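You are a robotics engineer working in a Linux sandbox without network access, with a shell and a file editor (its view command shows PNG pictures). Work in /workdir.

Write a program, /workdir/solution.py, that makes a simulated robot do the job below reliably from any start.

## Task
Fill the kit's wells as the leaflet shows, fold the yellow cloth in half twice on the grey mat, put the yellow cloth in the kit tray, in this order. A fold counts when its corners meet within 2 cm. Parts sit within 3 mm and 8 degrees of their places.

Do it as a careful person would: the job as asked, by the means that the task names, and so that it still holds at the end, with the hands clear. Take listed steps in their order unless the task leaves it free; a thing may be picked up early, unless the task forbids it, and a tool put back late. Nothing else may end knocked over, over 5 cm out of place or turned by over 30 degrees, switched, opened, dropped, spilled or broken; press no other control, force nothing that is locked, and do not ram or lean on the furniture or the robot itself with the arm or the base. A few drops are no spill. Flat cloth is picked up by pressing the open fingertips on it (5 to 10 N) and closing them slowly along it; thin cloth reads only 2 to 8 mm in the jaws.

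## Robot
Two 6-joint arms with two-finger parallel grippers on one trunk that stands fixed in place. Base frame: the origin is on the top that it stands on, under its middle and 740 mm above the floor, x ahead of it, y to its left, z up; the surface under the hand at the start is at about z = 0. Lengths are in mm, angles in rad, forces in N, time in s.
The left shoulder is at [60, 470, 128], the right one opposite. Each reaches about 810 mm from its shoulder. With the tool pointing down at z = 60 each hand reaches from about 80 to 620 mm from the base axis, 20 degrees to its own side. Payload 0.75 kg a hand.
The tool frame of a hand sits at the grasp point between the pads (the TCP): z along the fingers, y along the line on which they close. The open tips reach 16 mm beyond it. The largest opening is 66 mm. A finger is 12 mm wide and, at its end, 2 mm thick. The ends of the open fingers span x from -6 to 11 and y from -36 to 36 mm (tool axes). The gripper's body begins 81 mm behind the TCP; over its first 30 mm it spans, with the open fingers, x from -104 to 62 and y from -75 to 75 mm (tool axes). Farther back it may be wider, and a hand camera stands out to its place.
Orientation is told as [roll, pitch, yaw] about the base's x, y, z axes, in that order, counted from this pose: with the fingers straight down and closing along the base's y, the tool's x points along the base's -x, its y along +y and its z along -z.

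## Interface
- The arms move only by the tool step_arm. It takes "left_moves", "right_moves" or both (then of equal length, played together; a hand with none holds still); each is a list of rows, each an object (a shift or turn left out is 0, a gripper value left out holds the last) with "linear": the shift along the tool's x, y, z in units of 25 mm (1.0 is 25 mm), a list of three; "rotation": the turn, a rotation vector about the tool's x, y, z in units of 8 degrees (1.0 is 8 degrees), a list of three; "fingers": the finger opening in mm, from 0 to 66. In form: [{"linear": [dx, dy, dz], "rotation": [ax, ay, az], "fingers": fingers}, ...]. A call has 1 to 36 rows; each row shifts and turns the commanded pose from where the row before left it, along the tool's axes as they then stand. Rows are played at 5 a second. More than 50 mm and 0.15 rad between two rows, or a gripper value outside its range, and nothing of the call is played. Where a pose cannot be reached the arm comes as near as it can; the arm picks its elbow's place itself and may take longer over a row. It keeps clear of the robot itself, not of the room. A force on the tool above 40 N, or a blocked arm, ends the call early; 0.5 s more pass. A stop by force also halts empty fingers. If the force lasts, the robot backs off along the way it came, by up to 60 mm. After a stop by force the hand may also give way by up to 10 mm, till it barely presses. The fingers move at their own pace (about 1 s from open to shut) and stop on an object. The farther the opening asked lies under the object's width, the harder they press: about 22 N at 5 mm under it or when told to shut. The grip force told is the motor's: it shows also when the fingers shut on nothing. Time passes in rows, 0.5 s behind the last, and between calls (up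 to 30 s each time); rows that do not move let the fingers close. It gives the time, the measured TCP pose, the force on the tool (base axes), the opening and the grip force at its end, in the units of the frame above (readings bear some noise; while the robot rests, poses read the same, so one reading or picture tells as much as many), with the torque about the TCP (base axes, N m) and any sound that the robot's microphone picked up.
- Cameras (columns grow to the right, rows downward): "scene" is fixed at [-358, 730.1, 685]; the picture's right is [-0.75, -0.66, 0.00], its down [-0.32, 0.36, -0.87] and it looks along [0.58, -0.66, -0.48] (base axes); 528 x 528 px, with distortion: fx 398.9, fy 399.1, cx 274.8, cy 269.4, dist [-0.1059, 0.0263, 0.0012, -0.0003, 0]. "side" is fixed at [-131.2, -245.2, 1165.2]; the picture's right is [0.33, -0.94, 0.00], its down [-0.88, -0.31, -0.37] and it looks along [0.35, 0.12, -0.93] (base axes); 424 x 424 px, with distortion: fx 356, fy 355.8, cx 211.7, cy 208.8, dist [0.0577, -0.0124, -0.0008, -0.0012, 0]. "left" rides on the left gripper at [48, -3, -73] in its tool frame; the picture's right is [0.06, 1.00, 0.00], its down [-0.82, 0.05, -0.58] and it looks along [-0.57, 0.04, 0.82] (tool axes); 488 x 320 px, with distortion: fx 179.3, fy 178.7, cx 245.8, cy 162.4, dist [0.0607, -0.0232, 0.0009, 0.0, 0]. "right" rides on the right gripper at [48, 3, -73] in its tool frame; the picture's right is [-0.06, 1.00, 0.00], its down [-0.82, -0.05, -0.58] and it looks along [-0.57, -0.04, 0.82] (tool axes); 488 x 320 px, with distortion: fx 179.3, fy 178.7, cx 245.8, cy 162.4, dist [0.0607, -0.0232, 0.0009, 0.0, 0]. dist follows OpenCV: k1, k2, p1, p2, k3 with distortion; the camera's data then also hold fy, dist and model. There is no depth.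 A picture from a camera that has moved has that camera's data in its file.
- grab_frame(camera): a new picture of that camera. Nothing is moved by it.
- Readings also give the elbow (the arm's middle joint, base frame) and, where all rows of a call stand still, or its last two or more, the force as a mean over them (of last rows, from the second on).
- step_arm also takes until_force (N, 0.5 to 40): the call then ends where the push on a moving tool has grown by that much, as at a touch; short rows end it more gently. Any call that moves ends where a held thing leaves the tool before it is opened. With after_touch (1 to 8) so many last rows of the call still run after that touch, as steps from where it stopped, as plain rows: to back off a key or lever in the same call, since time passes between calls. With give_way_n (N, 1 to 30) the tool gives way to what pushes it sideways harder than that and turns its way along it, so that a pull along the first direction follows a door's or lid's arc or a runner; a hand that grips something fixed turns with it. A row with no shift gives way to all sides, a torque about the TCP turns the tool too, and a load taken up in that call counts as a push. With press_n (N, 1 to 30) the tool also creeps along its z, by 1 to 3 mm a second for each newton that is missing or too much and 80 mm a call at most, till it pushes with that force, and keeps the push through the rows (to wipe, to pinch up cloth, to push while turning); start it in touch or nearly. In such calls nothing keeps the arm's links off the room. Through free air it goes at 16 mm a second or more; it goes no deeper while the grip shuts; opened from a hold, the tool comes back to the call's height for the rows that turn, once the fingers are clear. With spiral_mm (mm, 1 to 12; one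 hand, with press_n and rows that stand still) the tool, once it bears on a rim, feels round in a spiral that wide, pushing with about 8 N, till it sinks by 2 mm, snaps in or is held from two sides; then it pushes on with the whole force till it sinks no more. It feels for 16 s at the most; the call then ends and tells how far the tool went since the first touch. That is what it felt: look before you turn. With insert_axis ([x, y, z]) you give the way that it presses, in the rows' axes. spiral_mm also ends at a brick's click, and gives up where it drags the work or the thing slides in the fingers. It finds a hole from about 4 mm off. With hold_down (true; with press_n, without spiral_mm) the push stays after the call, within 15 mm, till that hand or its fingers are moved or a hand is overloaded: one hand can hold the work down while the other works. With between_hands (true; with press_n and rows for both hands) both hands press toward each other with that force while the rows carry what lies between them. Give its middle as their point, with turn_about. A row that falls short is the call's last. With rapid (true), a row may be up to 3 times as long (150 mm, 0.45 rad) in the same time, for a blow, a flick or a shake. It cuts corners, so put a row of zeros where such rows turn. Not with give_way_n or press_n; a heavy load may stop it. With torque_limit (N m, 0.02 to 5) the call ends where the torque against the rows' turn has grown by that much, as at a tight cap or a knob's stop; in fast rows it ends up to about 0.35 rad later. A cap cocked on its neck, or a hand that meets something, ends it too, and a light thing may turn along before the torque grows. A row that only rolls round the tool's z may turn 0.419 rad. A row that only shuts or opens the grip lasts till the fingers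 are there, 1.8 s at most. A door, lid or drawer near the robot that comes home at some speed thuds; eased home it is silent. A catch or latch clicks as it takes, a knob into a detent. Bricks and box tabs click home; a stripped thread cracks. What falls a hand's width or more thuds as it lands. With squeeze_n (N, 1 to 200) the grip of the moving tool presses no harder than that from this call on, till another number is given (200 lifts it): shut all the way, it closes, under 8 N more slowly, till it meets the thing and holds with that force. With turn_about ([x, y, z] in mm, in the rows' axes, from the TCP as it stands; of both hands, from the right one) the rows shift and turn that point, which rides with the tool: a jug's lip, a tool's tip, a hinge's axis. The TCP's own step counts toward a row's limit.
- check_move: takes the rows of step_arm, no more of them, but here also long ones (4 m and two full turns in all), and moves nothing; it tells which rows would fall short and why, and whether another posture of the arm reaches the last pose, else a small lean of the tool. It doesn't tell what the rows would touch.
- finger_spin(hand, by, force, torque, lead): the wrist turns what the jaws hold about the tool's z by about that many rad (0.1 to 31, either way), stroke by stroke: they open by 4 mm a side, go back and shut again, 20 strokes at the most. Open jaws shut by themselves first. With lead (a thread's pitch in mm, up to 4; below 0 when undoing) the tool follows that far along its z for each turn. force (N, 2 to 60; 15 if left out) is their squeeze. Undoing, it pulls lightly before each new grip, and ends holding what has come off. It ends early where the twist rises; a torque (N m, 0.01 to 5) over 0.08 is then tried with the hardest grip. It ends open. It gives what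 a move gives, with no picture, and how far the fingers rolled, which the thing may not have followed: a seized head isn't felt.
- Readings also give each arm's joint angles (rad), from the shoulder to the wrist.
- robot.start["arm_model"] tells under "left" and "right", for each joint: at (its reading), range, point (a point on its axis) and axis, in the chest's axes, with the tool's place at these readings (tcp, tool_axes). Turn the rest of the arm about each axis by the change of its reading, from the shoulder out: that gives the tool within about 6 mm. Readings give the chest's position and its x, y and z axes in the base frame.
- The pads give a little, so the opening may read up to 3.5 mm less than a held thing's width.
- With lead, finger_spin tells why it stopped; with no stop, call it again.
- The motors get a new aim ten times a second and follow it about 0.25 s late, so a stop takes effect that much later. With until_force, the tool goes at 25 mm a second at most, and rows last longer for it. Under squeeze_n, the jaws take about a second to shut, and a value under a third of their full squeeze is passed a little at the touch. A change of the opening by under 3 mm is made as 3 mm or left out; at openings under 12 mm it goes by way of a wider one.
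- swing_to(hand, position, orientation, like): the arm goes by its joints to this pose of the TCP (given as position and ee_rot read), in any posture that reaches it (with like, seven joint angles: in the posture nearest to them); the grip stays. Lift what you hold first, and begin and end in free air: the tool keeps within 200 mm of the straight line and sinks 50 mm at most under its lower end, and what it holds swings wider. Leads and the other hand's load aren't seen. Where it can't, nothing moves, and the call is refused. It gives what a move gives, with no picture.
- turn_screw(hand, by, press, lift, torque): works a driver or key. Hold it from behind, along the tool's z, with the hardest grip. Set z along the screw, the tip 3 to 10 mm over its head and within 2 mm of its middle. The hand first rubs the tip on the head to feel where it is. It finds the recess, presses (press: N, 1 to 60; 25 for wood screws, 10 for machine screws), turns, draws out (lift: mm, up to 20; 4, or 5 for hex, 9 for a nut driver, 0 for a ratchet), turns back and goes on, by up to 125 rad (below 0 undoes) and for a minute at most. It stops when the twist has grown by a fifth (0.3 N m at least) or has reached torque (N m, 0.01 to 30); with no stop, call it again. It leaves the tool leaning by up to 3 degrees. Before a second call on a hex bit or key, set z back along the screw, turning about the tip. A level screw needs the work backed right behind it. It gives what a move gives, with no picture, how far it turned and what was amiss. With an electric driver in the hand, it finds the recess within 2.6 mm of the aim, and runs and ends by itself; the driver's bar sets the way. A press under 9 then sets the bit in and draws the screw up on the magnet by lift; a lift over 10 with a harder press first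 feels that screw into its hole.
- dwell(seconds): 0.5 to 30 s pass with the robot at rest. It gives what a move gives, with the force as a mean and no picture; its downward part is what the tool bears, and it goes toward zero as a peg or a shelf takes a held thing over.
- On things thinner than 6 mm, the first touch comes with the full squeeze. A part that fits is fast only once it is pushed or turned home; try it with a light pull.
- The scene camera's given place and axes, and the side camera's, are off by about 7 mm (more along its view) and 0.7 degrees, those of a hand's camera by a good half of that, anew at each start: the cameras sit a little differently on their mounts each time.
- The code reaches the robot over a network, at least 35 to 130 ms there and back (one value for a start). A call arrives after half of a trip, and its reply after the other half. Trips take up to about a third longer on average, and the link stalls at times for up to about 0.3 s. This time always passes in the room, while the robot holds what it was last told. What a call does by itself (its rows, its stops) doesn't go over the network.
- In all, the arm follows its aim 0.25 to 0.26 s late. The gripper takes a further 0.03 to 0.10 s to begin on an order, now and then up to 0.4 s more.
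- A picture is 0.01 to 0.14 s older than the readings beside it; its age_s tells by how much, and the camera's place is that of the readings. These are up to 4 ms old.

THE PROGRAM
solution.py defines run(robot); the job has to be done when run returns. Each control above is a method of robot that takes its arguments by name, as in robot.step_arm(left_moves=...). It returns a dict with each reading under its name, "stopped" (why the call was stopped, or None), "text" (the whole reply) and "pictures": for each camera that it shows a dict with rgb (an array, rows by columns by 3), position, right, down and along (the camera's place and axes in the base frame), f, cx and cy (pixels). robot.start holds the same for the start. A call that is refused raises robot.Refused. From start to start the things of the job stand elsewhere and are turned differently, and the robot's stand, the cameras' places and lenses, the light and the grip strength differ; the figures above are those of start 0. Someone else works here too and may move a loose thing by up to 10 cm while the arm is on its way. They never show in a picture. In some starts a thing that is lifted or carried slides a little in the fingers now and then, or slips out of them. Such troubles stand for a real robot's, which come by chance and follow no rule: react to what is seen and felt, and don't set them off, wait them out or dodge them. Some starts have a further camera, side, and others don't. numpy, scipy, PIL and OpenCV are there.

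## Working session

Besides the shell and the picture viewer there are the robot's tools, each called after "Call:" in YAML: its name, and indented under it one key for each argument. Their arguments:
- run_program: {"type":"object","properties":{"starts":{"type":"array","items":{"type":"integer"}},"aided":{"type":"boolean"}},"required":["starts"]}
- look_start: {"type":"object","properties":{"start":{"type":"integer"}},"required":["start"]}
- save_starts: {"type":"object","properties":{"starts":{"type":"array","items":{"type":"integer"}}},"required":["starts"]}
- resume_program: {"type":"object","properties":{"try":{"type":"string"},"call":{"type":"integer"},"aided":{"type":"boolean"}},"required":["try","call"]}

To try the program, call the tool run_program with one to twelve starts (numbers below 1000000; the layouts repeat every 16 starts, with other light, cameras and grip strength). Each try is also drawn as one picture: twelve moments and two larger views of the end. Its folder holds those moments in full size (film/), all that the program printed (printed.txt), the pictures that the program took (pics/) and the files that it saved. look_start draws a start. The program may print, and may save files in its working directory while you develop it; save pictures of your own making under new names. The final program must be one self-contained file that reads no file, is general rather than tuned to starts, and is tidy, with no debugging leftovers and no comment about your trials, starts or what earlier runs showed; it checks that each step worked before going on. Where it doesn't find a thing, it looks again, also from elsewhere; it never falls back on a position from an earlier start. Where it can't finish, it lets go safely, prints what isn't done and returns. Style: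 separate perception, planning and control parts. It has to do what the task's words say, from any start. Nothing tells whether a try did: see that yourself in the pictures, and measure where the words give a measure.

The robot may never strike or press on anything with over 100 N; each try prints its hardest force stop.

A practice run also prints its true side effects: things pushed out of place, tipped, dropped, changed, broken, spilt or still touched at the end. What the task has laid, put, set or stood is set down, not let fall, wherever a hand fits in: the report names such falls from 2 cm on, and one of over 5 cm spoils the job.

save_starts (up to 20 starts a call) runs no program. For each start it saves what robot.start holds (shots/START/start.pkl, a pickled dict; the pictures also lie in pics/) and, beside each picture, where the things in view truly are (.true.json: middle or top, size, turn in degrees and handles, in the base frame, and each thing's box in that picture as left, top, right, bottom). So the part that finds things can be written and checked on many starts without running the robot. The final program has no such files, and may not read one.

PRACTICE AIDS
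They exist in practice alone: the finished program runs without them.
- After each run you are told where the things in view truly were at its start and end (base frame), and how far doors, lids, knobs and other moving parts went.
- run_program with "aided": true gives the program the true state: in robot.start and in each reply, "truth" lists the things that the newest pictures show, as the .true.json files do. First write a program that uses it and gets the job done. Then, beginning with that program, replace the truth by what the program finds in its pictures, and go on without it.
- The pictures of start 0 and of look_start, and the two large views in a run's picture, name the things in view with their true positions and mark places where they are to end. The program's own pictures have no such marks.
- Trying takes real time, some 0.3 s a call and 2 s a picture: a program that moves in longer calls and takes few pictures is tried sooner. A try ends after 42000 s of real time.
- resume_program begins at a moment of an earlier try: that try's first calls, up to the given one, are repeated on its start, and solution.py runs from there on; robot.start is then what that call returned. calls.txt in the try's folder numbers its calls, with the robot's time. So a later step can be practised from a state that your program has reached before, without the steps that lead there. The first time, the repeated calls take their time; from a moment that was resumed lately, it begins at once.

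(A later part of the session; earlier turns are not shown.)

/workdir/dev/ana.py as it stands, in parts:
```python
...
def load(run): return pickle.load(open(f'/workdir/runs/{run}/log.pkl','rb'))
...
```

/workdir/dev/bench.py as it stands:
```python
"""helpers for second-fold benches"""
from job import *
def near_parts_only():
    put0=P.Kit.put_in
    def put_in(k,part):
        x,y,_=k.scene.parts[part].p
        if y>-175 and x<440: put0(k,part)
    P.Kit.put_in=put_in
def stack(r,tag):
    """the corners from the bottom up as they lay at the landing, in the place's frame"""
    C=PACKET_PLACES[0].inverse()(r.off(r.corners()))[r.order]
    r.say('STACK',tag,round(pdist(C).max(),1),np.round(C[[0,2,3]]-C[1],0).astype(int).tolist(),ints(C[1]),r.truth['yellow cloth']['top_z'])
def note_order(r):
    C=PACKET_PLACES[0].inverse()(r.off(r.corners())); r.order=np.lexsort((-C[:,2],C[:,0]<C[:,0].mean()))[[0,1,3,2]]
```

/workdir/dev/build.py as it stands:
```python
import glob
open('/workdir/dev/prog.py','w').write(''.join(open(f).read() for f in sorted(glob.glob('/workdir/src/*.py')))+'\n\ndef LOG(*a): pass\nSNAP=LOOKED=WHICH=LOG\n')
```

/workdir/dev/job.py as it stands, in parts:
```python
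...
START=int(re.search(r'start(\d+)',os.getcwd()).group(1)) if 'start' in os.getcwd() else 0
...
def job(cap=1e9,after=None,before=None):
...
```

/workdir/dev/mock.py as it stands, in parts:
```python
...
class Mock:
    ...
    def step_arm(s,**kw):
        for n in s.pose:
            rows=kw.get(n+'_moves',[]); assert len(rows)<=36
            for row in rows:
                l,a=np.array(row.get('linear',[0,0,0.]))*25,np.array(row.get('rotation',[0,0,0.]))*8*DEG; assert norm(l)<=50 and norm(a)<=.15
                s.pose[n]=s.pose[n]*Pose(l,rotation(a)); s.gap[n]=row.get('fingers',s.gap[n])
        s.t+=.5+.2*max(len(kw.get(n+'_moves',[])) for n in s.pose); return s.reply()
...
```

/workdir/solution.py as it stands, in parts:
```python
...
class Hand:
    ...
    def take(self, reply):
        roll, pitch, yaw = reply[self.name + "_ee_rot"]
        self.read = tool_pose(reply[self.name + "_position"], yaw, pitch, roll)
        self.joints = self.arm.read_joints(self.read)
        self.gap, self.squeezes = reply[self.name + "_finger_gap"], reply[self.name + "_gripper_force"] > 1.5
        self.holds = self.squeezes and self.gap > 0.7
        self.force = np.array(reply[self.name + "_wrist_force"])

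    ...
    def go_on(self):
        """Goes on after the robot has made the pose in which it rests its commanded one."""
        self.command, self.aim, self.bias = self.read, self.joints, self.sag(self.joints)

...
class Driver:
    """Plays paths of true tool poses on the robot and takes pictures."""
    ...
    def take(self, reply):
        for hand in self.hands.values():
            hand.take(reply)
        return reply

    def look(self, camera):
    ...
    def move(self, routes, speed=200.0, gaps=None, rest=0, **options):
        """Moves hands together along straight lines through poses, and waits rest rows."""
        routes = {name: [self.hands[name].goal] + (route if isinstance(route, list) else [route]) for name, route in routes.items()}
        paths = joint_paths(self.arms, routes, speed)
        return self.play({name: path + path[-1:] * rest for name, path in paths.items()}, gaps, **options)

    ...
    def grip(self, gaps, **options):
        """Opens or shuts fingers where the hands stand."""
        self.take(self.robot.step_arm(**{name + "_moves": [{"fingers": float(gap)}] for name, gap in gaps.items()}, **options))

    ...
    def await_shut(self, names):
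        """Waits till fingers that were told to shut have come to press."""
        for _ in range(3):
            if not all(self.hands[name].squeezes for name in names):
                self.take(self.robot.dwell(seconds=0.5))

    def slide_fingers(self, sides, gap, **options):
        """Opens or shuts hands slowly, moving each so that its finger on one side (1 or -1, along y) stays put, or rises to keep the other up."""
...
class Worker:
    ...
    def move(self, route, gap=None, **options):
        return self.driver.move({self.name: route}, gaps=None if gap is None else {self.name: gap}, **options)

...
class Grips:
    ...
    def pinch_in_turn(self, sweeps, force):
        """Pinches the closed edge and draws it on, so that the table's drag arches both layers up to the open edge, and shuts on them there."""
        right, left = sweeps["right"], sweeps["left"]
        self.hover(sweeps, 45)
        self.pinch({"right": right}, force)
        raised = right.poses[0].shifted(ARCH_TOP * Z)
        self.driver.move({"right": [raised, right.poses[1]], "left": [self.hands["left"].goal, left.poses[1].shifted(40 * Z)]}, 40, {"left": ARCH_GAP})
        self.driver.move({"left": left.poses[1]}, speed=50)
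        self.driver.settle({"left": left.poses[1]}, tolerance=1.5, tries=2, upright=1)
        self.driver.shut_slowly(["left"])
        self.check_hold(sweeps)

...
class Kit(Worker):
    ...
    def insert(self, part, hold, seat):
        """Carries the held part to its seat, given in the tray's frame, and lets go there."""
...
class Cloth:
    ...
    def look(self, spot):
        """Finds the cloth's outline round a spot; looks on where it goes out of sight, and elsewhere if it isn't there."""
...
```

```bash
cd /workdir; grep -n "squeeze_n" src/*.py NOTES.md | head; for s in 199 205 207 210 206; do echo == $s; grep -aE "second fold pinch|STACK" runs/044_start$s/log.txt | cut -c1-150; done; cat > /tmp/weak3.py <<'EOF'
import pickle,numpy as np
D=pickle.load(open('/tmp/calls_all.pkl','rb'))
import collections
ev=[]
for run,rows in D.items():
    for n in('left','right'):
        cmd=66; last=66; tl=0
        for i,(name,kw,r,t) in enumerate(rows):
            for row in kw.get(n+'_moves') or []: cmd=row.get('fingers',cmd)
            if n+'_finger_gap' in r and name!='grab_frame':
                g,F=r[n+'_finger_gap'],r[n+'_gripper_force']
                if cmd<0.1 and last>=0.1 and 0.7<g<12: ev.append((g,F,round(t-tl,1),len(kw.get(n+'_moves')),run,n[0],i,r[n+'_position'][2]))
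            last=cmd; tl=t
for e in sorted(ev): print(*e)
EOF
python3 /tmp/weak3.py | awk '{printf "%s/%s/%s  ", $1,$2,$3; if (NR%10==0) print ""}'
```

```text
== 199
[206 319s] second fold pinch [[-115, -85, 5], [115, -86, 7], [115, -86, 4], [-118, -84, 4]] [[3, -58, 14], [2, 59, 17]] [4.5, 4.8] 36.0
[208 324s] STACK hang 36.2 [[10, -5, 3], [-18, 11, -1], [-23, 7, 10]] [-239, -69, 27] 172.0
[209 329s] STACK base 14.7 [[8, -2, -2], [-6, 1, 4], [-3, 0, 5]] [-118, -85, 3] 35.0
[211 335s] STACK hang 35.0 [[5, 2, -1], [-21, 13, 0], [-26, 7, 15]] [-248, -72, 30] 170.0
[212 339s] STACK left60 11.4 [[3, 6, -2], [-4, 0, 5], [1, -2, 6]] [-117, -88, 3] 36.0
[214 345s] STACK hang 37.7 [[3, 2, 0], [-30, 15, 0], [-32, 12, 10]] [-239, -84, 30] 167.0
[215 349s] STACK both45 12.9 [[7, 1, -1], [-5, 1, 5], [1, 0, 6]] [-117, -90, 2] 36.0
[217 356s] STACK hang 35.8 [[6, 4, -2], [-21, 12, 2], [-24, 6, 18]] [-255, -76, 35] 169.0
[218 360s] STACK left80 12.2 [[4, 4, -2], [-4, -1, 5], [4, -3, 6]] [-117, -88, 3] 34.0
[220 366s] STACK hang 29.7 [[6, 2, 2], [-22, 11, 2], [-21, 10, 12]] [-240, -75, 26] 169.0
[221 369s] STACK fast 15.2 [[9, 3, -1], [-2, -5, 5], [2, -5, 6]] [-122, -82, 2] 33.0
[223 374s] STACK hang 29.6 [[5, 2, 3], [-21, 11, 1], [-22, 8, 15]] [-242, -73, 24] 169.0
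[224 381s] STACK slow 15.2 [[10, 2, -1], [-1, -6, 5], [8, -10, 6]] [-129, -76, 2] 32.0
[226 386s] STACK hang 32.5 [[3, 1, 6], [-22, 13, 2], [-25, 6, 20]] [-244, -69, 21] 169.0
[227 390s] STACK landed 20.9 [[14, -2, 0], [-2, -5, 5], [13, -15, 6]] [-134, -71, 1] 31.0
[241 407s] STACK left 19.0 [[13, -4, 0], [-3, -4, 5], [11, -14, 6]] [-133, -63, 1] 27.0
== 205
[213 348s] second fold pinch [[112, -85, 5], [112, -88, 2], [-120, -84, 2], [-112, -84, 6]] [[0, -54, 16], [2, 56, 21]] [4.2, 4.6] 38.0
[215 353s] STACK hang 30.8 [[0, -3, 5], [-16, -1, 1], [-27, 2, 15]] [-231, -70, 28] 175.0
[216 358s] STACK base 16.1 [[12, -2, -1], [-4, -3, 2], [2, -1, 9]] [-112, -90, 2] 36.0
[218 364s] STACK hang 32.4 [[1, 2, 4], [-18, 2, 2], [-25, 2, 20]] [-242, -73, 28] 173.0
[219 369s] STACK left60 13.6 [[9, 1, -1], [-3, -2, 2], [9, -2, 8]] [-117, -88, 2] 36.0
[221 374s] STACK hang 30.9 [[2, 4, 4], [-17, 4, -1], [-24, 10, 16]] [-242, -84, 28] 171.0
[222 379s] STACK both45 16.4 [[11, -1, -1], [-4, 0, 2], [12, -1, 7]] [-128, -84, 2] 33.0
[224 386s] STACK hang 39.8 [[3, 6, 0], [-17, 3, 2], [-25, 3, 28]] [-252, -78, 34] 172.0
[225 390s] STACK left80 16.8 [[9, 0, -1], [-4, -1, 2], [12, -2, 6]] [-126, -80, 2] 33.0
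[227 396s] STACK hang 34.2 [[1, 1, 8], [-15, 2, 2], [-23, 2, 25]] [-238, -75, 22] 171.0
[228 399s] STACK fast 21.4 [[19, -6, 0], [-2, -2, 2], [17, -6, 7]] [-135, -78, 1] 33.0
[230 405s] STACK hang 31.9 [[2, -1, 9], [-14, 4, 2], [-20, 2, 25]] [-245, -74, 22] 172.0
[231 411s] STACK slow 23.0 [[21, -7, -1], [-2, -1, 2], [17, -6, 5]] [-135, -76, 2] 32.0
[233 417s] STACK hang 31.5 [[2, 0, 9], [-14, 4, 2], [-19, 3, 25]] [-245, -74, 23] 173.0
[234 421s] STACK landed 25.3 [[21, -8, -1], [-3, 0, 1], [16, -4, 5]] [-134, -77, 2] 33.0
[248 444s] STACK left 26.5 [[21, -9, -1], [-3, 1, 1], [15, -5, 6]] [-133, -70, 2] 26.0
== 207
[165 267s] second fold pinch [[-115, -86, 3], [110, -86, 15], [112, -92, 6], [-120, -83, 2]] [[-2, -59, 11], [4, 58, 17]] [5.2, 4.4] 39.0
[167 272s] STACK hang 46.5 [[28, 4, 7], [-3, 5, 0], [-18, 4, 16]] [-242, -79, 31] 177.0
[168 277s] STACK base 32.3 [[22, 19, 0], [-4, 1, 4], [3, -4, 7]] [-118, -84, 1] 41.0
[170 283s] STACK hang 44.1 [[26, 16, 11], [-4, 3, 1], [-15, 2, 19]] [-255, -77, 33] 168.0
[171 287s] STACK left60 33.4 [[29, 15, 0], [1, -3, 4], [14, -10, 7]] [-130, -79, 1] 37.0
[173 293s] STACK hang 45.7 [[30, 15, 13], [-4, 5, 2], [-13, 2, 21]] [-259, -84, 30] 172.0
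[174 297s] STACK both45 33.3 [[31, 10, 0], [0, 0, 5], [17, -9, 9]] [-133, -78, 1] 37.0
[176 304s] STACK hang 62.0 [[36, 16, 7], [-7, 3, 9], [-18, -1, 33]] [-269, -78, 36] 162.0
[177 308s] STACK left80 33.7 [[30, 15, 0], [3, -3, 4], [21, -12, 6]] [-135, -77, 1] 37.0
[179 314s] STACK hang 50.7 [[33, 8, 17], [-6, 4, 3], [-15, -3, 27]] [-258, -72, 24] 173.0
[180 318s] STACK fast 36.0 [[34, 12, 0], [0, 0, 4], [19, -11, 7]] [-135, -78, 1] 35.0
[182 323s] STACK hang 49.1 [[32, 9, 17], [-5, 5, 4], [-14, -1, 28]] [-261, -73, 25] 174.0
[183 330s] STACK slow 36.3 [[34, 12, 0], [-1, 1, 4], [17, -9, 8]] [-135, -78, 1] 36.0
[185 335s] STACK hang 46.5 [[33, 10, 14], [-3, 7, 3], [-11, 0, 25]] [-260, -75, 27] 173.0
[186 339s] STACK landed 36.7 [[34, 13, 0], [1, 1, 4], [18, -10, 8]] [-135, -78, 1] 36.0
[200 356s] STACK left 35.6 [[34, 8, 0], [0, 0, 4], [16, -11, 9]] [-129, -66, 1] 30.0
== 210
[206 328s] second fold pinch [[-119, -75, 3], [110, -83, 7], [112, -86, 5], [-120, -76, 1]] [[-1, -53, 10], [3, 53, 15]] [4.4, 3.9] 36.0
[208 334s] STACK hang 24.6 [[15, 2, 2], [-6, 5, -2], [-8, 9, 9]] [-232, -85, 32] 172.0
[209 338s] STACK base 16.4 [[8, 0, 0], [-8, 3, 2], [-7, 5, 4]] [-109, -95, 1] 36.0
[211 345s] STACK hang 27.2 [[14, 2, -2], [-7, 1, 4], [-7, 3, 15]] [-253, -79, 33] 166.0
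[212 349s] STACK left60 16.1 [[11, -2, 0], [-5, -2, 3], [-1, -1, 6]] [-114, -89, 1] 36.0
[214 355s] STACK hang 42.6 [[32, 1, -1], [-6, 3, 5], [-6, 10, 14]] [-255, -93, 38] 170.0
[215 359s] STACK both45 15.9 [[13, -1, 0], [-2, 0, 3], [2, 0, 7]] [-115, -89, 1] 36.0
[217 366s] STACK hang 46.0 [[21, 5, -4], [-8, -4, 16], [-7, 1, 32]] [-261, -83, 38] 166.0
[218 370s] STACK left80 18.8 [[13, 1, 0], [10, -10, 3], [16, -9, 4]] [-118, -86, 1] 37.0
[220 376s] STACK hang 26.0 [[10, 6, 2], [-10, 0, 8], [-11, 9, 17]] [-243, -83, 28] 172.0
[221 379s] STACK fast 16.3 [[14, 3, 0], [2, -7, 3], [6, -7, 5]] [-118, -86, 1] 37.0
[223 384s] STACK hang 23.9 [[13, 8, 1], [-4, -1, 6], [-6, 8, 16]] [-248, -83, 29] 172.0
[224 391s] STACK slow 17.7 [[12, 8, 0], [1, -6, 3], [6, -4, 5]] [-118, -87, 1] 38.0
[226 396s] STACK hang 25.0 [[12, 9, 2], [-7, 1, 6], [-8, 9, 17]] [-246, -83, 29] 173.0
[227 400s] STACK landed 16.4 [[12, 7, 0], [1, -4, 3], [6, -3, 5]] [-118, -87, 1] 37.0
[241 419s] STACK left 16.3 [[13, 5, 0], [-1, -4, 3], [4, -2, 5]] [-106, -89, 1] 18.0
== 206
[175 298s] second fold pinch [[116, -79, 11], [113, -80, 1], [-116, -80, 1], [-96, -89, 1]] [[1, -53, 12], [2, 54, 14]] [3.9, 3.9] 37.0
[177 304s] STACK hang 45.4 [[14, -5, 3], [-27, -1, 21], [-17, 9, -2]] [-234, -74, 32] 179.0
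[178 307s] STACK base 25.1 [[9, -5, -2], [16, -8, 3], [-7, 2, 1]] [-113, -90, 3] 38.0
[180 314s] STACK hang 54.2 [[5, 1, -6], [-35, -2, 30], [-22, 9, -2]] [-243, -77, 38] 172.0
[181 318s] STACK left60 23.6 [[5, 0, -3], [19, -9, 1], [-3, -2, 2]] [-108, -93, 4] 38.0
[184 335s] STACK hang 127.2 [[-8, 8, 11], [-45, -112, -10], [-4, 5, 11]] [-170, 38, 123] 184.0
[186 349s] STACK left0 62.6 [[31, -5, 0], [-24, -27, 4], [-28, -25, 6]] [-81, -58, 1] 38.0
[188 354s] STACK hang 54.7 [[17, -21, -1], [-36, -9, -1], [-33, -4, -7]] [-208, -64, 47] 177.0
[189 357s] STACK fast 19.8 [[-7, -18, -2], [-11, -16, 4], [-15, -10, 7]] [-94, -73, 3] 36.0
[191 362s] STACK hang 45.3 [[28, -14, -3], [-12, -2, 6], [-11, 9, -2]] [-239, -71, 42] 177.0
[192 369s] STACK slow 14.1 [[8, -5, -4], [6, -4, 1], [-2, 4, 1]] [-111, -85, 5] 39.0
[194 374s] STACK hang 45.6 [[20, -10, 0], [-18, 2, 11], [-16, 18, 0]] [-235, -76, 38] 177.0
[195 378s] STACK landed 16.2 [[7, -5, -6], [5, -4, 0], [-3, 7, 0]] [-111, -90, 7] 36.0
[209 397s] STACK left 17.8 [[9, -6, -6], [7, -5, 0], [-3, 7, -1]] [-106, -84, 7] 18.0
1.8/1.0/8.4  2.0/32.3/14.9  2.0/32.8/4.4  2.0/32.9/8.5  2.2/31.8/8.4  2.2/33.3/8.0  2.3/22.4/7.6  2.3/29.3/7.4  2.3/31.3/8.8  2.3/32.1/8.4  
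2.3/32.2/4.3  2.3/32.7/7.6  2.4/9.6/9.9  2.4/23.2/9.4  2.4/23.3/8.6  2.4/26.8/4.3  2.4/27.1/7.4  2.4/31.1/8.5  2.4/32.8/4.4  2.5/6.4/7.8  
2.5/20.8/8.2  2.5/20.8/13.2  2.5/21.5/7.5  2.6/5.5/14.3  2.6/8.4/8.9  2.6/9.9/14.3  2.6/11.9/9.9  2.7/7.5/8.5  2.7/7.7/8.6  2.8/5.0/8.4  
2.8/5.2/8.6  2.8/6.2/8.5  2.8/6.7/8.7  2.8/6.9/7.8  2.8/6.9/8.9  2.8/7.0/9.7  2.8/7.4/8.0  2.8/7.9/8.9  2.8/8.0/8.5  2.8/9.3/9.7  
2.9/4.0/8.5  2.9/5.5/8.6  2.9/6.9/8.9  2.9/6.9/14.9  2.9/7.8/8.0  2.9/8.9/8.2  3.0/3.2/8.0  3.0/3.3/8.0  3.0/4.4/7.6  3.0/4.6/7.5  
3.0/4.6/8.2  3.0/4.6/8.5  3.0/4.7/9.0  3.0/4.9/8.0  3.0/4.9/8.5  3.0/5.0/8.0  3.0/5.1/9.0  3.0/6.1/7.6  3.1/3.0/7.4  3.1/3.4/9.5  
3.1/3.7/8.5  3.1/3.7/9.5  3.1/3.8/8.3  3.1/4.3/10.5  3.1/4.5/8.5  3.1/4.9/9.5  3.1/7.0/8.6  3.1/28.3/5.0  3.2/4.1/8.0  3.2/4.4/8.5  
3.2/5.2/12.7  3.2/31.6/8.8  3.2/33.0/6.1  3.3/32.5/4.3  3.4/3.7/8.5  3.4/3.8/7.4  3.4/5.4/8.6  3.4/5.8/9.4  3.4/6.2/7.4  3.4/9.7/7.7  
3.4/33.2/3.4  3.5/3.5/8.5  3.5/4.3/8.8  3.5/4.6/9.5  3.6/6.8/7.8  3.6/31.1/2.0  3.7/3.9/7.4  3.7/4.4/8.6  3.7/4.8/8.6  3.7/23.3/4.5  
3.8/7.4/8.9  3.9/3.3/8.5  3.9/3.8/8.4  3.9/4.6/8.0  3.9/11.4/8.0  3.9/26.0/4.0  3.9/26.3/3.8  3.9/31.2/8.4  4.0/4.3/7.4  4.1/5.0/7.4  
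4.1/8.1/12.7  4.1/27.8/4.5  4.2/2.3/7.6  4.2/4.0/7.5  4.2/4.5/8.3  4.2/4.9/10.5  4.2/5.0/8.5  4.2/22.3/9.1  4.2/29.3/3.3  4.3/28.0/3.0  
4.4/4.5/8.5  4.4/5.7/8.7  4.4/27.2/3.6  4.4/33.0/4.1  4.5/4.1/8.2  4.5/4.1/8.5  4.5/4.8/7.4  4.5/21.0/3.7  4.5/21.7/4.7  4.5/33.2/3.6  
4.6/4.6/8.5  4.6/6.1/8.2  4.6/6.4/7.2  4.6/6.7/7.6  4.6/7.1/7.2  4.6/9.2/8.0  4.6/33.5/3.6  4.8/3.8/8.5  4.8/3.9/7.5  4.8/3.9/7.7  
4.8/3.9/7.8  4.8/5.8/7.8  4.8/6.0/7.3  4.8/8.5/8.0  4.9/8.4/9.9  5.0/3.0/7.4  5.0/3.9/7.4  5.0/5.5/8.6  5.0/5.8/8.6  5.1/4.3/7.8  
5.1/4.5/7.6  5.2/4.8/7.6  5.2/7.7/8.0  5.3/4.9/1.9  5.5/4.9/7.4  5.5/5.2/7.8  5.5/5.4/2.0  5.6/3.8/2.0  6.0/10.2/7.8  6.1/10.1/12.4  
6.1/19.7/3.4  6.2/10.4/7.8  6.2/14.3/12.6  6.7/6.0/13.2  6.8/9.1/8.4  6.9/7.7/7.4  8.0/28.8/4.1  8.2/21.8/3.2  8.5/17.1/3.0  8.5/26.0/3.2  
8.5/30.8/3.6  8.6/32.7/3.8  8.7/20.9/3.7  8.8/28.8/3.2  10.0/27.1/3.4  10.4/27.1/4.2  
```

```bash
cd /workdir; cp old/061_src/45_find_cloth.py old/061_src/65_grips.py src/; sed -i 's/self.driver.settle({"left": left.poses\[1\]}, tolerance=1.5, tries=2, upright=1)/self.driver.settle({"left": left.poses[1]}, tolerance=3, tries=2, upright=1)/' src/65_grips.py; diff -r src old/061_src; python3 dev/build.py
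cat > exps/064.py <<'EOF'
import sys; sys.path.insert(0,'/workdir/dev')
from bench import *
FROM_START={251,171,194,180,255,254}
def before(r):
    near_parts_only()
    snap0=P.SNAP
    def state(d,names): return [(n[0],d.hands[n].gap,r.last.get(n+'_gripper_force')) for n in names]
    def shut(d,names):
        names=list(names); t0=r.time
        first=max(d.hands[n].gap for n in names)
        rows=[{"fingers":float(g)} for g in np.r_[np.linspace(first,13,2+int(first/7))[1:],0,0]]
        opt={'squeeze_n':26 if START in FROM_START else 200}
        if d.take(d.robot.step_arm(**{n+"_moves":rows for n in names},**opt))["stopped"]:
            for n in names: d.hands[n].go_on()
            d.slide_fingers(dict.fromkeys(names,0),0)
        r.say('SHUT',r.move.kind,opt,round(r.time-t0,1),state(d,names))
        for n_ in ([18,60] if START in FROM_START else [26,60]):
            weak=[n for n in names if r.last[n+'_gripper_force']<12]
            if not weak: break
            t0=r.time; d.grip(dict.fromkeys(weak,0),squeeze_n=n_); r.say('  FIRM',n_,round(r.time-t0,1),state(d,names))
        d.await_shut(names)
    P.Driver.shut_slowly=shut
    def snap(tag):
        if tag=='clasp down': return
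        if tag=='second fold pinch': note_order(r)
        if tag in('second fold hang','first fold hang','first fold land'): r.say('GRIP',tag,state(r.d,['left','right']))
        if tag=='second fold land': r.say('GRIP',tag,state(r.d,['left','right'])); r.d.look('scene'); stack(r,'landed')
        snap0(tag)
    P.SNAP=snap
def after(r,c,kind):
    if kind=='second fold': stack(r,'left'); raise TimeUp
run=job(400,after,before)
EOF
cp exps/064.py solution.py; timeout 500 python3 dev/dryjob.py 254 2>&1 | tail -22
```

```text
diff -r src/65_grips.py old/061_src/65_grips.py
105c105
<         self.driver.settle({"left": left.poses[1]}, tolerance=3, tries=2, upright=1)
---
>         self.driver.settle({"left": left.poses[1]}, tolerance=1.5, tries=2, upright=1)
diff -r src/84_cloth.py old/061_src/84_cloth.py
17c17
<         self.moves_left, self.was_flat = self.MOST_MOVES, False
---
>         self.moves_left = self.MOST_MOVES
31c31
<         if not (self.spoilt or (self.was_flat and self.outline.has_form(PACKET))):
---
>         if not (self.spoilt or self.is_neat):
65,66d64
<         if move.kind == "first fold":
<             self.was_flat = self.outline.has_form(SHEET)
[9 8s] LOOK none 4 [[143, 136, 5], [208, 82, 1], [188, 31, 9], [273, 187, 1]] [56, 85, 115, 123, 140, 178] 0.26 63.0 | seen 22 [140, 140, 140, 140] 0.0 0.3 not
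[9 8s] MOVE pull -4 {'left': (array([231.2, 151.2,   0.1]), array([   0.,    0., -100.]), array([   0.,    0., -100.]))}
[25 28s] LOOK pull 4 [[143, 136, 5], [208, 82, 1], [188, 31, 9], [273, 187, 1]] [56, 85, 115, 123, 140, 178] 0.26 63.0 | seen 97 [296, 296, 296, 296] 0.0 0.4 ok
[25 28s] MOVE first fold -55 {'right': (array([262.6,  22.6,   0.1]), array([   0.,    0., -100.]), array([   0.,    0., -100.])), 'left': (array([187.4, 267.4,   0.1]),
[39 50s] SHUT first fold {'squeeze_n': 26} 2.3 [('r', 5.0, 30), ('l', 5.0, 30)]
[40 55s] GRIP first fold hang [('l', 5.0, 30), ('r', 5.0, 30)]
[43 61s] GRIP first fold land [('l', 5.0, 30), ('r', 5.0, 30)]
[55 75s] RESULT first fold pairs [56, 85, 115, 123, 140, 178] C [[-118, -21, 5], [-34, -25, 1], [-19, -78, 9], [-44, 98, 1]] 63.0 | seen 49 [148, 148, 296, 296] 0.2 0.5 o
[55 75s] MOVE second fold -86 {'left': (array([162.2, 148.1,   0.7]), array([ 10.,  -7., -99.]), array([   0.,    0., -100.])), 'right': (array([254.6,  78.3,   1.3]), ar
[66 94s] SHUT second fold {'squeeze_n': 26} 2.3 [('r', 5.0, 30)]
[71 102s] SHUT second fold {'squeeze_n': 26} 2.7 [('l', 5.0, 30)]
[73 102s] second fold pinch [[21, -111, 5], [25, -27, 1], [78, -12, 9], [-98, -37, 1]] [[-3, -57, 14], [-3, 63, 31]] [5.0, 5.0] 63.0
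[74 106s] GRIP second fold hang [('l', 5.0, 30), ('r', 5.0, 30)]
[77 112s] GRIP second fold land [('l', 5.0, 30), ('r', 5.0, 30)]
[78 112s] STACK landed 178.2 [[56, 100, 4], [-120, 72, -4], [2, 85, -4]] [-38, -79, 5] 63.0
[90 126s] RESULT second fold pairs [56, 85, 115, 123, 140, 178] C [[-38, -81, 5], [-35, 4, 1], [18, 19, 9], [-158, -9, 1]] 63.0 | seen 24 [144, 144, 148, 148] 0.3 0.5 ok
[90 126s] STACK left 178.2 [[56, 100, 4], [-120, 72, -4], [2, 85, -4]] [-38, -79, 5] 63.0
[90 126s] time up
[90 126s] real 2
```

Call:
run_program:
  starts: [251,260,171,203,194,196,180,253,255,259,254,256]
  aided: true

```text
start 251: the program ran to its end; ended at 291 s after 205 calls; force stops 0; side effects: none; picture: runs/064_start251/film.png
truly, at the start (base frame, mm): swab tube middle [303.0, -67.0, 42.0], turned -129.0 degrees; air blower middle [231.0, -413.0, 49.0], turned 85.0 degrees; dust brush middle [389.0, -97.0, 35.0], turned -158.0 degrees; spray bottle middle [405.0, -331.0, 51.0], turned 56.0 degrees; putty jar middle [335.0, -170.0, 23.0], turned 34.0 degrees; yellow cloth middle [151.0, 38.0, 21.0], its own corners [[81.0, 98.0, 5.0], [137.0, 35.0, 1.0], [122.0, 3.0, 45.0], [184.0, 134.0, 1.0]], 23% lying open; grey mat top [272.0, -70.0, 0.0], turned -90.0 degrees; kit tray top [93.0, -220.0, 4.0], turned -90.0 degrees; leaflet middle [526.0, -70.0, 133.0], turned -90.0 degrees; kit tray middle [125.0, -220.0, 15.0], turned -90.0 degrees
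truly, at the end (base frame, mm): swab tube middle [225.0, -277.0, 46.0], turned -144.0 degrees; air blower middle [231.0, -413.0, 49.0], turned 85.0 degrees; dust brush middle [226.0, -319.0, 39.0], turned 138.0 degrees; spray bottle middle [405.0, -331.0, 51.0], turned 56.0 degrees; putty jar middle [226.0, -174.0, 27.0], turned 49.0 degrees; yellow cloth middle [196.0, 97.0, 4.0], its own corners [[174.0, 197.0, 6.0], [175.0, 190.0, 1.0], [181.0, 194.0, 1.0], [177.0, 196.0, 4.0]], 27% lying open; grey mat top [272.0, -70.0, 0.0], turned -90.0 degrees; kit tray top [93.0, -220.0, 4.0], turned -90.0 degrees; kit tray middle [125.0, -220.0, 15.0], turned -90.0 degrees; leaflet middle [526.0, -70.0, 133.0], turned -90.0 degrees

start 260: the program ran to its end; ended at 329 s after 221 calls; force stops 0; side effects: none; picture: runs/064_start260/film.png
truly, at the start (base frame, mm): swab tube middle [264.0, -8.0, 42.0], turned 162.0 degrees; air blower middle [323.0, -110.0, 49.0], turned -92.0 degrees; dust brush middle [325.0, -4.0, 35.0], turned -9.0 degrees; spray bottle middle [334.0, -186.0, 51.0], turned 121.0 degrees; putty jar middle [325.0, -302.0, 23.0], turned 23.0 degrees; yellow cloth middle [151.0, 102.0, 20.0], its own corners [[68.0, 150.0, 6.0], [132.0, 86.0, 1.0], [170.0, -30.0, 27.0], [228.0, 200.0, 1.0]], 31% lying open; grey mat top [272.0, -70.0, 0.0], turned -90.0 degrees; kit tray top [93.0, -220.0, 4.0], turned -90.0 degrees; leaflet middle [500.0, -136.0, 133.0], turned -92.0 degrees; kit tray middle [125.0, -220.0, 15.0], turned -90.0 degrees
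truly, at the end (base frame, mm): swab tube middle [226.0, -277.0, 46.0], turned 148.0 degrees; air blower middle [226.0, -230.0, 53.0], turned -92.0 degrees; dust brush middle [225.0, -318.0, 39.0], turned -39.0 degrees; spray bottle middle [334.0, -186.0, 51.0], turned 121.0 degrees; putty jar middle [325.0, -302.0, 23.0], turned 23.0 degrees; yellow cloth middle [197.0, 102.0, 6.0], its own corners [[164.0, 201.0, 5.0], [186.0, 190.0, 1.0], [181.0, 198.0, 2.0], [178.0, 199.0, 5.0]], 28% lying open; grey mat top [272.0, -70.0, 0.0], turned -90.0 degrees; kit tray top [93.0, -220.0, 4.0], turned -90.0 degrees; kit tray middle [125.0, -220.0, 15.0], turned -90.0 degrees; leaflet middle [500.0, -136.0, 133.0], turned -92.0 degrees

start 171: the program ran to its end; ended at 276 s after 197 calls; force stops 0; side effects: none; picture: runs/064_start171/film.png
truly, at the start (base frame, mm): swab tube middle [303.0, -67.0, 42.0], turned -129.0 degrees; air blower middle [231.0, -413.0, 49.0], turned 85.0 degrees; dust brush middle [389.0, -97.0, 35.0], turned -158.0 degrees; spray bottle middle [405.0, -331.0, 51.0], turned 56.0 degrees; putty jar middle [335.0, -170.0, 23.0], turned 34.0 degrees; yellow cloth middle [151.0, 38.0, 21.0], its own corners [[81.0, 98.0, 5.0], [137.0, 35.0, 1.0], [122.0, 3.0, 45.0], [184.0, 134.0, 1.0]], 23% lying open; grey mat top [272.0, -70.0, 0.0], turned -90.0 degrees; kit tray top [93.0, -220.0, 4.0], turned -90.0 degrees; leaflet middle [526.0, -70.0, 133.0], turned -90.0 degrees; kit tray middle [125.0, -220.0, 15.0], turned -90.0 degrees
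truly, at the end (base frame, mm): swab tube middle [226.0, -278.0, 46.0], turned -144.0 degrees; air blower middle [231.0, -413.0, 49.0], turned 85.0 degrees; dust brush middle [226.0, -320.0, 39.0], turned 136.0 degrees; spray bottle middle [405.0, -331.0, 51.0], turned 56.0 degrees; putty jar middle [225.0, -174.0, 27.0], turned 50.0 degrees; yellow cloth middle [200.0, 102.0, 4.0], its own corners [[173.0, 202.0, 7.0], [185.0, 194.0, 1.0], [188.0, 200.0, 2.0], [182.0, 203.0, 4.0]], 28% lying open; grey mat top [272.0, -70.0, 0.0], turned -90.0 degrees; kit tray top [93.0, -220.0, 4.0], turned -90.0 degrees; kit tray middle [125.0, -220.0, 15.0], turned -90.0 degrees; leaflet middle [526.0, -70.0, 133.0], turned -90.0 degrees

start 203: the program ran to its end; ended at 337 s after 225 calls; force stops 0; side effects: none; picture: runs/064_start203/film.png
truly, at the start (base frame, mm): swab tube middle [303.0, -67.0, 42.0], turned -129.0 degrees; air blower middle [231.0, -413.0, 49.0], turned 85.0 degrees; dust brush middle [389.0, -97.0, 35.0], turned -158.0 degrees; spray bottle middle [405.0, -331.0, 51.0], turned 56.0 degrees; putty jar middle [335.0, -170.0, 23.0], turned 34.0 degrees; yellow cloth middle [151.0, 38.0, 21.0], its own corners [[81.0, 98.0, 5.0], [137.0, 35.0, 1.0], [122.0, 3.0, 45.0], [184.0, 134.0, 1.0]], 23% lying open; grey mat top [272.0, -70.0, 0.0], turned -90.0 degrees; kit tray top [93.0, -220.0, 4.0], turned -90.0 degrees; kit tray middle [125.0, -220.0, 15.0], turned -90.0 degrees; scrap tray middle [237.0, 685.0, 12.0], turned -90.0 degrees; leaflet middle [436.0, 860.0, 133.0], turned -90.0 degrees; leaflet middle [526.0, -70.0, 133.0], turned -90.0 degrees; parts board middle [107.0, 700.0, 7.0], turned -90.0 degrees
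truly, at the end (base frame, mm): swab tube middle [225.0, -278.0, 46.0], turned -145.0 degrees; air blower middle [231.0, -413.0, 49.0], turned 85.0 degrees; dust brush middle [226.0, -319.0, 39.0], turned 142.0 degrees; spray bottle middle [405.0, -331.0, 51.0], turned 56.0 degrees; putty jar middle [227.0, -175.0, 27.0], turned 49.0 degrees; yellow cloth middle [194.0, 103.0, 4.0], its own corners [[167.0, 189.0, 1.0], [171.0, 197.0, 6.0], [170.0, 201.0, 8.0], [167.0, 200.0, 9.0]], 26% lying open; grey mat top [272.0, -70.0, 0.0], turned -90.0 degrees; kit tray top [93.0, -220.0, 4.0], turned -90.0 degrees; kit tray middle [125.0, -220.0, 15.0], turned -90.0 degrees; leaflet middle [526.0, -70.0, 133.0], turned -90.0 degrees

start 194: the program ran to its end; ended at 365 s after 232 calls; force stops 0; side effects: none; picture: runs/064_start194/film.png
truly, at the start (base frame, mm): swab tube middle [318.0, -190.0, 42.0], turned 9.0 degrees; air blower middle [322.0, -406.0, 49.0], turned 173.0 degrees; dust brush middle [314.0, -60.0, 35.0], turned -148.0 degrees; spray bottle middle [508.0, -360.0, 51.0], turned 13.0 degrees; putty jar middle [343.0, -321.0, 23.0], turned -48.0 degrees; yellow cloth middle [225.0, 87.0, 22.0], its own corners [[141.0, 137.0, 5.0], [207.0, 84.0, 1.0], [187.0, 32.0, 9.0], [271.0, 189.0, 1.0]], 26% lying open; grey mat top [272.0, -70.0, 0.0], turned -90.0 degrees; kit tray top [93.0, -220.0, 4.0], turned -90.0 degrees; scrap tray middle [237.0, 685.0, 12.0], turned -90.0 degrees; kit tray middle [125.0, -220.0, 15.0], turned -90.0 degrees; leaflet middle [436.0, 860.0, 133.0], turned -90.0 degrees; new charging board middle [107.0, 700.0, 15.0], turned -90.0 degrees; parts board middle [107.0, 700.0, 7.0], turned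 -90.0 degrees
truly, at the end (base frame, mm): swab tube middle [318.0, -190.0, 42.0], turned 9.0 degrees; air blower middle [322.0, -406.0, 49.0], turned 173.0 degrees; dust brush middle [225.0, -319.0, 39.0], turned -163.0 degrees; spray bottle middle [508.0, -360.0, 51.0], turned 13.0 degrees; putty jar middle [343.0, -321.0, 23.0], turned -48.0 degrees; yellow cloth middle [195.0, 107.0, 4.0], its own corners [[170.0, 206.0, 7.0], [175.0, 196.0, 1.0], [181.0, 204.0, 1.0], [176.0, 210.0, 4.0]], 27% lying open; grey mat top [272.0, -70.0, 0.0], turned -90.0 degrees; kit tray top [93.0, -220.0, 4.0], turned -90.0 degrees; kit tray middle [125.0, -220.0, 15.0], turned -90.0 degrees; leaflet middle [494.0, 34.0, 133.0], turned -93.0 degrees

start 196: the program ran to its end; ended at 416 s after 277 calls; force stops 0; side effects: none; picture: runs/064_start196/film.png
truly, at the start (base frame, mm): swab tube middle [264.0, -8.0, 42.0], turned 162.0 degrees; air blower middle [323.0, -110.0, 49.0], turned -92.0 degrees; dust brush middle [325.0, -4.0, 35.0], turned -9.0 degrees; spray bottle middle [334.0, -185.0, 51.0], turned 121.0 degrees; putty jar middle [325.0, -302.0, 23.0], turned 23.0 degrees; yellow cloth middle [151.0, 102.0, 20.0], its own corners [[68.0, 150.0, 6.0], [132.0, 86.0, 1.0], [170.0, -30.0, 27.0], [228.0, 200.0, 1.0]], 31% lying open; grey mat top [272.0, -70.0, 0.0], turned -90.0 degrees; kit tray top [93.0, -220.0, 4.0], turned -90.0 degrees; leaflet middle [500.0, -136.0, 133.0], turned -92.0 degrees; kit tray middle [125.0, -220.0, 15.0], turned -90.0 degrees
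truly, at the end (base frame, mm): swab tube middle [226.0, -278.0, 46.0], turned 148.0 degrees; air blower middle [225.0, -229.0, 53.0], turned -91.0 degrees; dust brush middle [225.0, -320.0, 39.0], turned -40.0 degrees; spray bottle middle [334.0, -185.0, 51.0], turned 121.0 degrees; putty jar middle [325.0, -302.0, 23.0], turned 23.0 degrees; yellow cloth middle [274.0, 146.0, 1.0], its own corners [[155.0, 318.0, 2.0], [107.0, 29.0, 7.0], [396.0, -26.0, 1.0], [425.0, 258.0, 1.0]], 100% lying open; grey mat top [272.0, -70.0, 0.0], turned -90.0 degrees; kit tray top [93.0, -220.0, 4.0], turned -90.0 degrees; kit tray middle [125.0, -220.0, 15.0], turned -90.0 degrees; leaflet middle [500.0, -136.0, 133.0], turned -92.0 degrees

start 180: the program ran to its end; ended at 365 s after 235 calls; force stops 0; side effects: none; picture: runs/064_start180/film.png
truly, at the start (base frame, mm): swab tube middle [264.0, -8.0, 42.0], turned 162.0 degrees; air blower middle [323.0, -110.0, 49.0], turned -92.0 degrees; dust brush middle [325.0, -4.0, 35.0], turned -9.0 degrees; spray bottle middle [334.0, -185.0, 51.0], turned 121.0 degrees; putty jar middle [325.0, -302.0, 23.0], turned 23.0 degrees; yellow cloth middle [151.0, 102.0, 20.0], its own corners [[68.0, 150.0, 6.0], [132.0, 86.0, 1.0], [170.0, -30.0, 27.0], [228.0, 200.0, 1.0]], 31% lying open; grey mat top [272.0, -70.0, 0.0], turned -90.0 degrees; kit tray top [93.0, -220.0, 4.0], turned -90.0 degrees; leaflet middle [500.0, -136.0, 133.0], turned -92.0 degrees; kit tray middle [125.0, -220.0, 15.0], turned -90.0 degrees
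truly, at the end (base frame, mm): swab tube middle [225.0, -277.0, 46.0], turned 148.0 degrees; air blower middle [226.0, -230.0, 53.0], turned -92.0 degrees; dust brush middle [225.0, -319.0, 39.0], turned -39.0 degrees; spray bottle middle [334.0, -185.0, 51.0], turned 121.0 degrees; putty jar middle [325.0, -302.0, 23.0], turned 23.0 degrees; yellow cloth middle [199.0, 100.0, 4.0], its own corners [[175.0, 199.0, 8.0], [187.0, 192.0, 1.0], [190.0, 197.0, 2.0], [184.0, 201.0, 8.0]], 27% lying open; grey mat top [272.0, -70.0, 0.0], turned -90.0 degrees; kit tray top [93.0, -220.0, 4.0], turned -90.0 degrees; kit tray middle [125.0, -220.0, 15.0], turned -90.0 degrees; leaflet middle [500.0, -136.0, 133.0], turned -92.0 degrees

start 253: the program ran to its end; ended at 351 s after 229 calls; force stops 0; side effects: none; picture: runs/064_start253/film.png
truly, at the start (base frame, mm): swab tube middle [338.0, 3.0, 42.0], turned 64.0 degrees; air blower middle [361.0, -377.0, 49.0], turned -96.0 degrees; dust brush middle [259.0, -16.0, 35.0], turned 178.0 degrees; spray bottle middle [315.0, -234.0, 51.0], turned -35.0 degrees; putty jar middle [324.0, -312.0, 23.0], turned 71.0 degrees; yellow cloth middle [169.0, 60.0, 20.0], its own corners [[102.0, 128.0, 1.0], [162.0, 65.0, 1.0], [119.0, 29.0, 29.0], [228.0, 160.0, 1.0]], 26% lying open; grey mat top [272.0, -70.0, 0.0], turned -90.0 degrees; kit tray top [93.0, -220.0, 4.0], turned -90.0 degrees; scrap tray middle [237.0, 685.0, 12.0], turned -90.0 degrees; kit tray middle [125.0, -220.0, 15.0], turned -90.0 degrees; leaflet middle [436.0, 860.0, 133.0], turned -90.0 degrees; leaflet middle [507.0, -87.0, 133.0], turned -94.0 degrees
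truly, at the end (base frame, mm): swab tube middle [225.0, -278.0, 46.0], turned 50.0 degrees; air blower middle [361.0, -377.0, 49.0], turned -96.0 degrees; dust brush middle [226.0, -320.0, 39.0], turned 148.0 degrees; spray bottle middle [315.0, -234.0, 51.0], turned -35.0 degrees; putty jar middle [324.0, -312.0, 23.0], turned 71.0 degrees; yellow cloth middle [189.0, 99.0, 6.0], its own corners [[160.0, 186.0, 1.0], [170.0, 194.0, 4.0], [169.0, 199.0, 5.0], [166.0, 195.0, 7.0]], 27% lying open; grey mat top [272.0, -70.0, 0.0], turned -90.0 degrees; kit tray top [93.0, -220.0, 4.0], turned -90.0 degrees; kit tray middle [125.0, -220.0, 15.0], turned -90.0 degrees; leaflet middle [507.0, -87.0, 133.0], turned -94.0 degrees

start 255: the program ran to its end; ended at 364 s after 243 calls; force stops 0; side effects: none; picture: runs/064_start255/film.png
truly, at the start (base frame, mm): swab tube middle [346.0, -3.0, 42.0], turned 165.0 degrees; air blower middle [340.0, -234.0, 49.0], turned 127.0 degrees; dust brush middle [308.0, -105.0, 35.0], turned -108.0 degrees; spray bottle middle [312.0, -342.0, 51.0], turned -37.0 degrees; putty jar middle [285.0, -454.0, 23.0], turned 85.0 degrees; yellow cloth middle [165.0, 88.0, 22.0], its own corners [[72.0, 122.0, 11.0], [151.0, 91.0, 1.0], [164.0, 44.0, 38.0], [205.0, 194.0, 1.0]], 26% lying open; grey mat top [272.0, -70.0, 0.0], turned -90.0 degrees; kit tray top [93.0, -220.0, 4.0], turned -90.0 degrees; scrap tray middle [237.0, 685.0, 12.0], turned -90.0 degrees; leaflet middle [436.0, 860.0, 133.0], turned -90.0 degrees; new charging board middle [107.0, 700.0, 15.0], turned -90.0 degrees; parts board middle [107.0, 700.0, 7.0], turned -90.0 degrees; kit tray middle [125.0, -220.0, 15.0], turned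 -90.0 degrees; leaflet middle [532.0, -119.0, 133.0], turned -90.0 degrees
truly, at the end (base frame, mm): swab tube middle [227.0, -277.0, 46.0], turned 149.0 degrees; air blower middle [340.0, -234.0, 49.0], turned 127.0 degrees; dust brush middle [225.0, -320.0, 39.0], turned -123.0 degrees; spray bottle middle [312.0, -342.0, 51.0], turned -37.0 degrees; putty jar middle [285.0, -454.0, 23.0], turned 85.0 degrees; yellow cloth middle [197.0, 101.0, 4.0], its own corners [[170.0, 195.0, 8.0], [184.0, 171.0, 1.0], [187.0, 199.0, 1.0], [178.0, 201.0, 4.0]], 28% lying open; grey mat top [272.0, -70.0, 0.0], turned -90.0 degrees; kit tray top [93.0, -220.0, 4.0], turned -90.0 degrees; kit tray middle [125.0, -220.0, 15.0], turned -90.0 degrees; leaflet middle [532.0, -119.0, 133.0], turned -90.0 degrees

start 259: the program ran to its end; ended at 404 s after 248 calls; force stops 0; side effects: none; picture: runs/064_start259/film.png
truly, at the start (base frame, mm): swab tube middle [306.0, 11.0, 42.0], turned -102.0 degrees; air blower middle [336.0, -263.0, 49.0], turned 91.0 degrees; dust brush middle [398.0, -360.0, 35.0], turned -177.0 degrees; spray bottle middle [311.0, -344.0, 51.0], turned -143.0 degrees; putty jar middle [416.0, -433.0, 23.0], turned -75.0 degrees; yellow cloth middle [233.0, 100.0, 22.0], its own corners [[152.0, 150.0, 5.0], [220.0, 94.0, 1.0], [197.0, 60.0, 22.0], [280.0, 206.0, 1.0]], 24% lying open; grey mat top [272.0, -70.0, 0.0], turned -90.0 degrees; kit tray top [93.0, -220.0, 4.0], turned -90.0 degrees; scrap tray middle [237.0, 685.0, 12.0], turned -90.0 degrees; kit tray middle [125.0, -220.0, 15.0], turned -90.0 degrees; leaflet middle [527.0, -95.0, 133.0], turned -91.0 degrees; leaflet middle [436.0, 860.0, 133.0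], turned -90.0 degrees; new charging board middle [107.0, 700.0, 15.0], turned -90.0 degrees; parts board middle [107.0, 700.0, 7.0], turned -90.0 degrees
truly, at the end (base frame, mm): swab tube middle [225.0, -278.0, 46.0], turned -118.0 degrees; air blower middle [336.0, -263.0, 49.0], turned 91.0 degrees; dust brush middle [398.0, -360.0, 35.0], turned -177.0 degrees; spray bottle middle [311.0, -344.0, 51.0], turned -143.0 degrees; putty jar middle [416.0, -433.0, 23.0], turned -75.0 degrees; yellow cloth middle [163.0, 197.0, 3.0], its own corners [[91.0, 349.0, 1.0], [30.0, 95.0, 3.0], [271.0, 44.0, 1.0], [274.0, 339.0, 1.0]], 79% lying open; grey mat top [272.0, -70.0, 0.0], turned -90.0 degrees; kit tray top [93.0, -220.0, 4.0], turned -90.0 degrees; kit tray middle [125.0, -220.0, 15.0], turned -90.0 degrees; leaflet middle [527.0, -95.0, 133.0], turned -91.0 degrees

start 254: the program ran to its end; ended at 243 s after 165 calls; force stops 0; side effects: none; picture: runs/064_start254/film.png
truly, at the start (base frame, mm): swab tube middle [343.0, -132.0, 42.0], turned 14.0 degrees; air blower middle [367.0, -382.0, 49.0], turned 29.0 degrees; dust brush middle [375.0, -299.0, 35.0], turned 90.0 degrees; spray bottle middle [348.0, -453.0, 51.0], turned 174.0 degrees; putty jar middle [326.0, -239.0, 23.0], turned -9.0 degrees; yellow cloth middle [129.0, 65.0, 21.0], its own corners [[45.0, 128.0, 8.0], [110.0, 61.0, 1.0], [87.0, 5.0, 12.0], [231.0, 154.0, 1.0]], 30% lying open; grey mat top [272.0, -70.0, 0.0], turned -90.0 degrees; kit tray top [93.0, -220.0, 4.0], turned -90.0 degrees; scrap tray middle [237.0, 685.0, 12.0], turned -90.0 degrees; kit tray middle [125.0, -220.0, 15.0], turned -90.0 degrees; leaflet middle [436.0,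 860.0, 133.0], turned -90.0 degrees; new charging board middle [107.0, 700.0, 15.0], turned -90.0 degrees; parts board middle [107.0, 700.0, 7.0], turned -90.0 degrees
truly, at the end (base frame, mm): swab tube middle [226.0, -278.0, 46.0], turned 13.0 degrees; air blower middle [367.0, -382.0, 49.0], turned 29.0 degrees; dust brush middle [375.0, -299.0, 35.0], turned 90.0 degrees; spray bottle middle [348.0, -453.0, 51.0], turned 174.0 degrees; putty jar middle [326.0, -239.0, 23.0], turned -9.0 degrees; yellow cloth middle [192.0, 103.0, 4.0], its own corners [[159.0, 198.0, 6.0], [170.0, 194.0, 1.0], [169.0, 199.0, 2.0], [166.0, 201.0, 6.0]], 27% lying open; grey mat top [272.0, -70.0, 0.0], turned -90.0 degrees; kit tray top [93.0, -220.0, 4.0], turned -90.0 degrees; kit tray middle [125.0, -220.0, 15.0], turned -90.0 degrees; leaflet middle [519.0, -31.0, 133.0], turned -90.0 degrees

start 256: the program ran to its end; ended at 354 s after 226 calls; force stops 0; side effects: none; picture: runs/064_start256/film.png
truly, at the start (base frame, mm): swab tube middle [387.0, -113.0, 42.0], turned -172.0 degrees; air blower middle [360.0, -43.0, 49.0], turned 151.0 degrees; dust brush middle [282.0, -16.0, 35.0], turned 162.0 degrees; spray bottle middle [383.0, -176.0, 51.0], turned 110.0 degrees; putty jar middle [234.0, -447.0, 23.0], turned 171.0 degrees; yellow cloth middle [123.0, 81.0, 19.0], its own corners [[64.0, 159.0, 2.0], [108.0, 85.0, 1.0], [104.0, -70.0, 18.0], [218.0, 158.0, 1.0]], 34% lying open; grey mat top [272.0, -70.0, 0.0], turned -90.0 degrees; kit tray top [93.0, -220.0, 4.0], turned -90.0 degrees; leaflet middle [526.0, -70.0, 133.0], turned -90.0 degrees; kit tray middle [125.0, -220.0, 15.0], turned -90.0 degrees
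truly, at the end (base frame, mm): swab tube middle [225.0, -278.0, 46.0], turned -171.0 degrees; air blower middle [227.0, -230.0, 53.0], turned 152.0 degrees; dust brush middle [226.0, -319.0, 39.0], turned 133.0 degrees; spray bottle middle [383.0, -176.0, 51.0], turned 110.0 degrees; putty jar middle [234.0, -447.0, 23.0], turned 171.0 degrees; yellow cloth middle [194.0, 100.0, 4.0], its own corners [[168.0, 188.0, 1.0], [186.0, 195.0, 1.0], [177.0, 201.0, 5.0], [170.0, 197.0, 6.0]], 27% lying open; grey mat top [272.0, -70.0, 0.0], turned -90.0 degrees; kit tray top [93.0, -220.0, 4.0], turned -90.0 degrees; kit tray middle [125.0, -220.0, 15.0], turned -90.0 degrees; leaflet middle [526.0, -70.0, 133.0], turned -90.0 degrees
```

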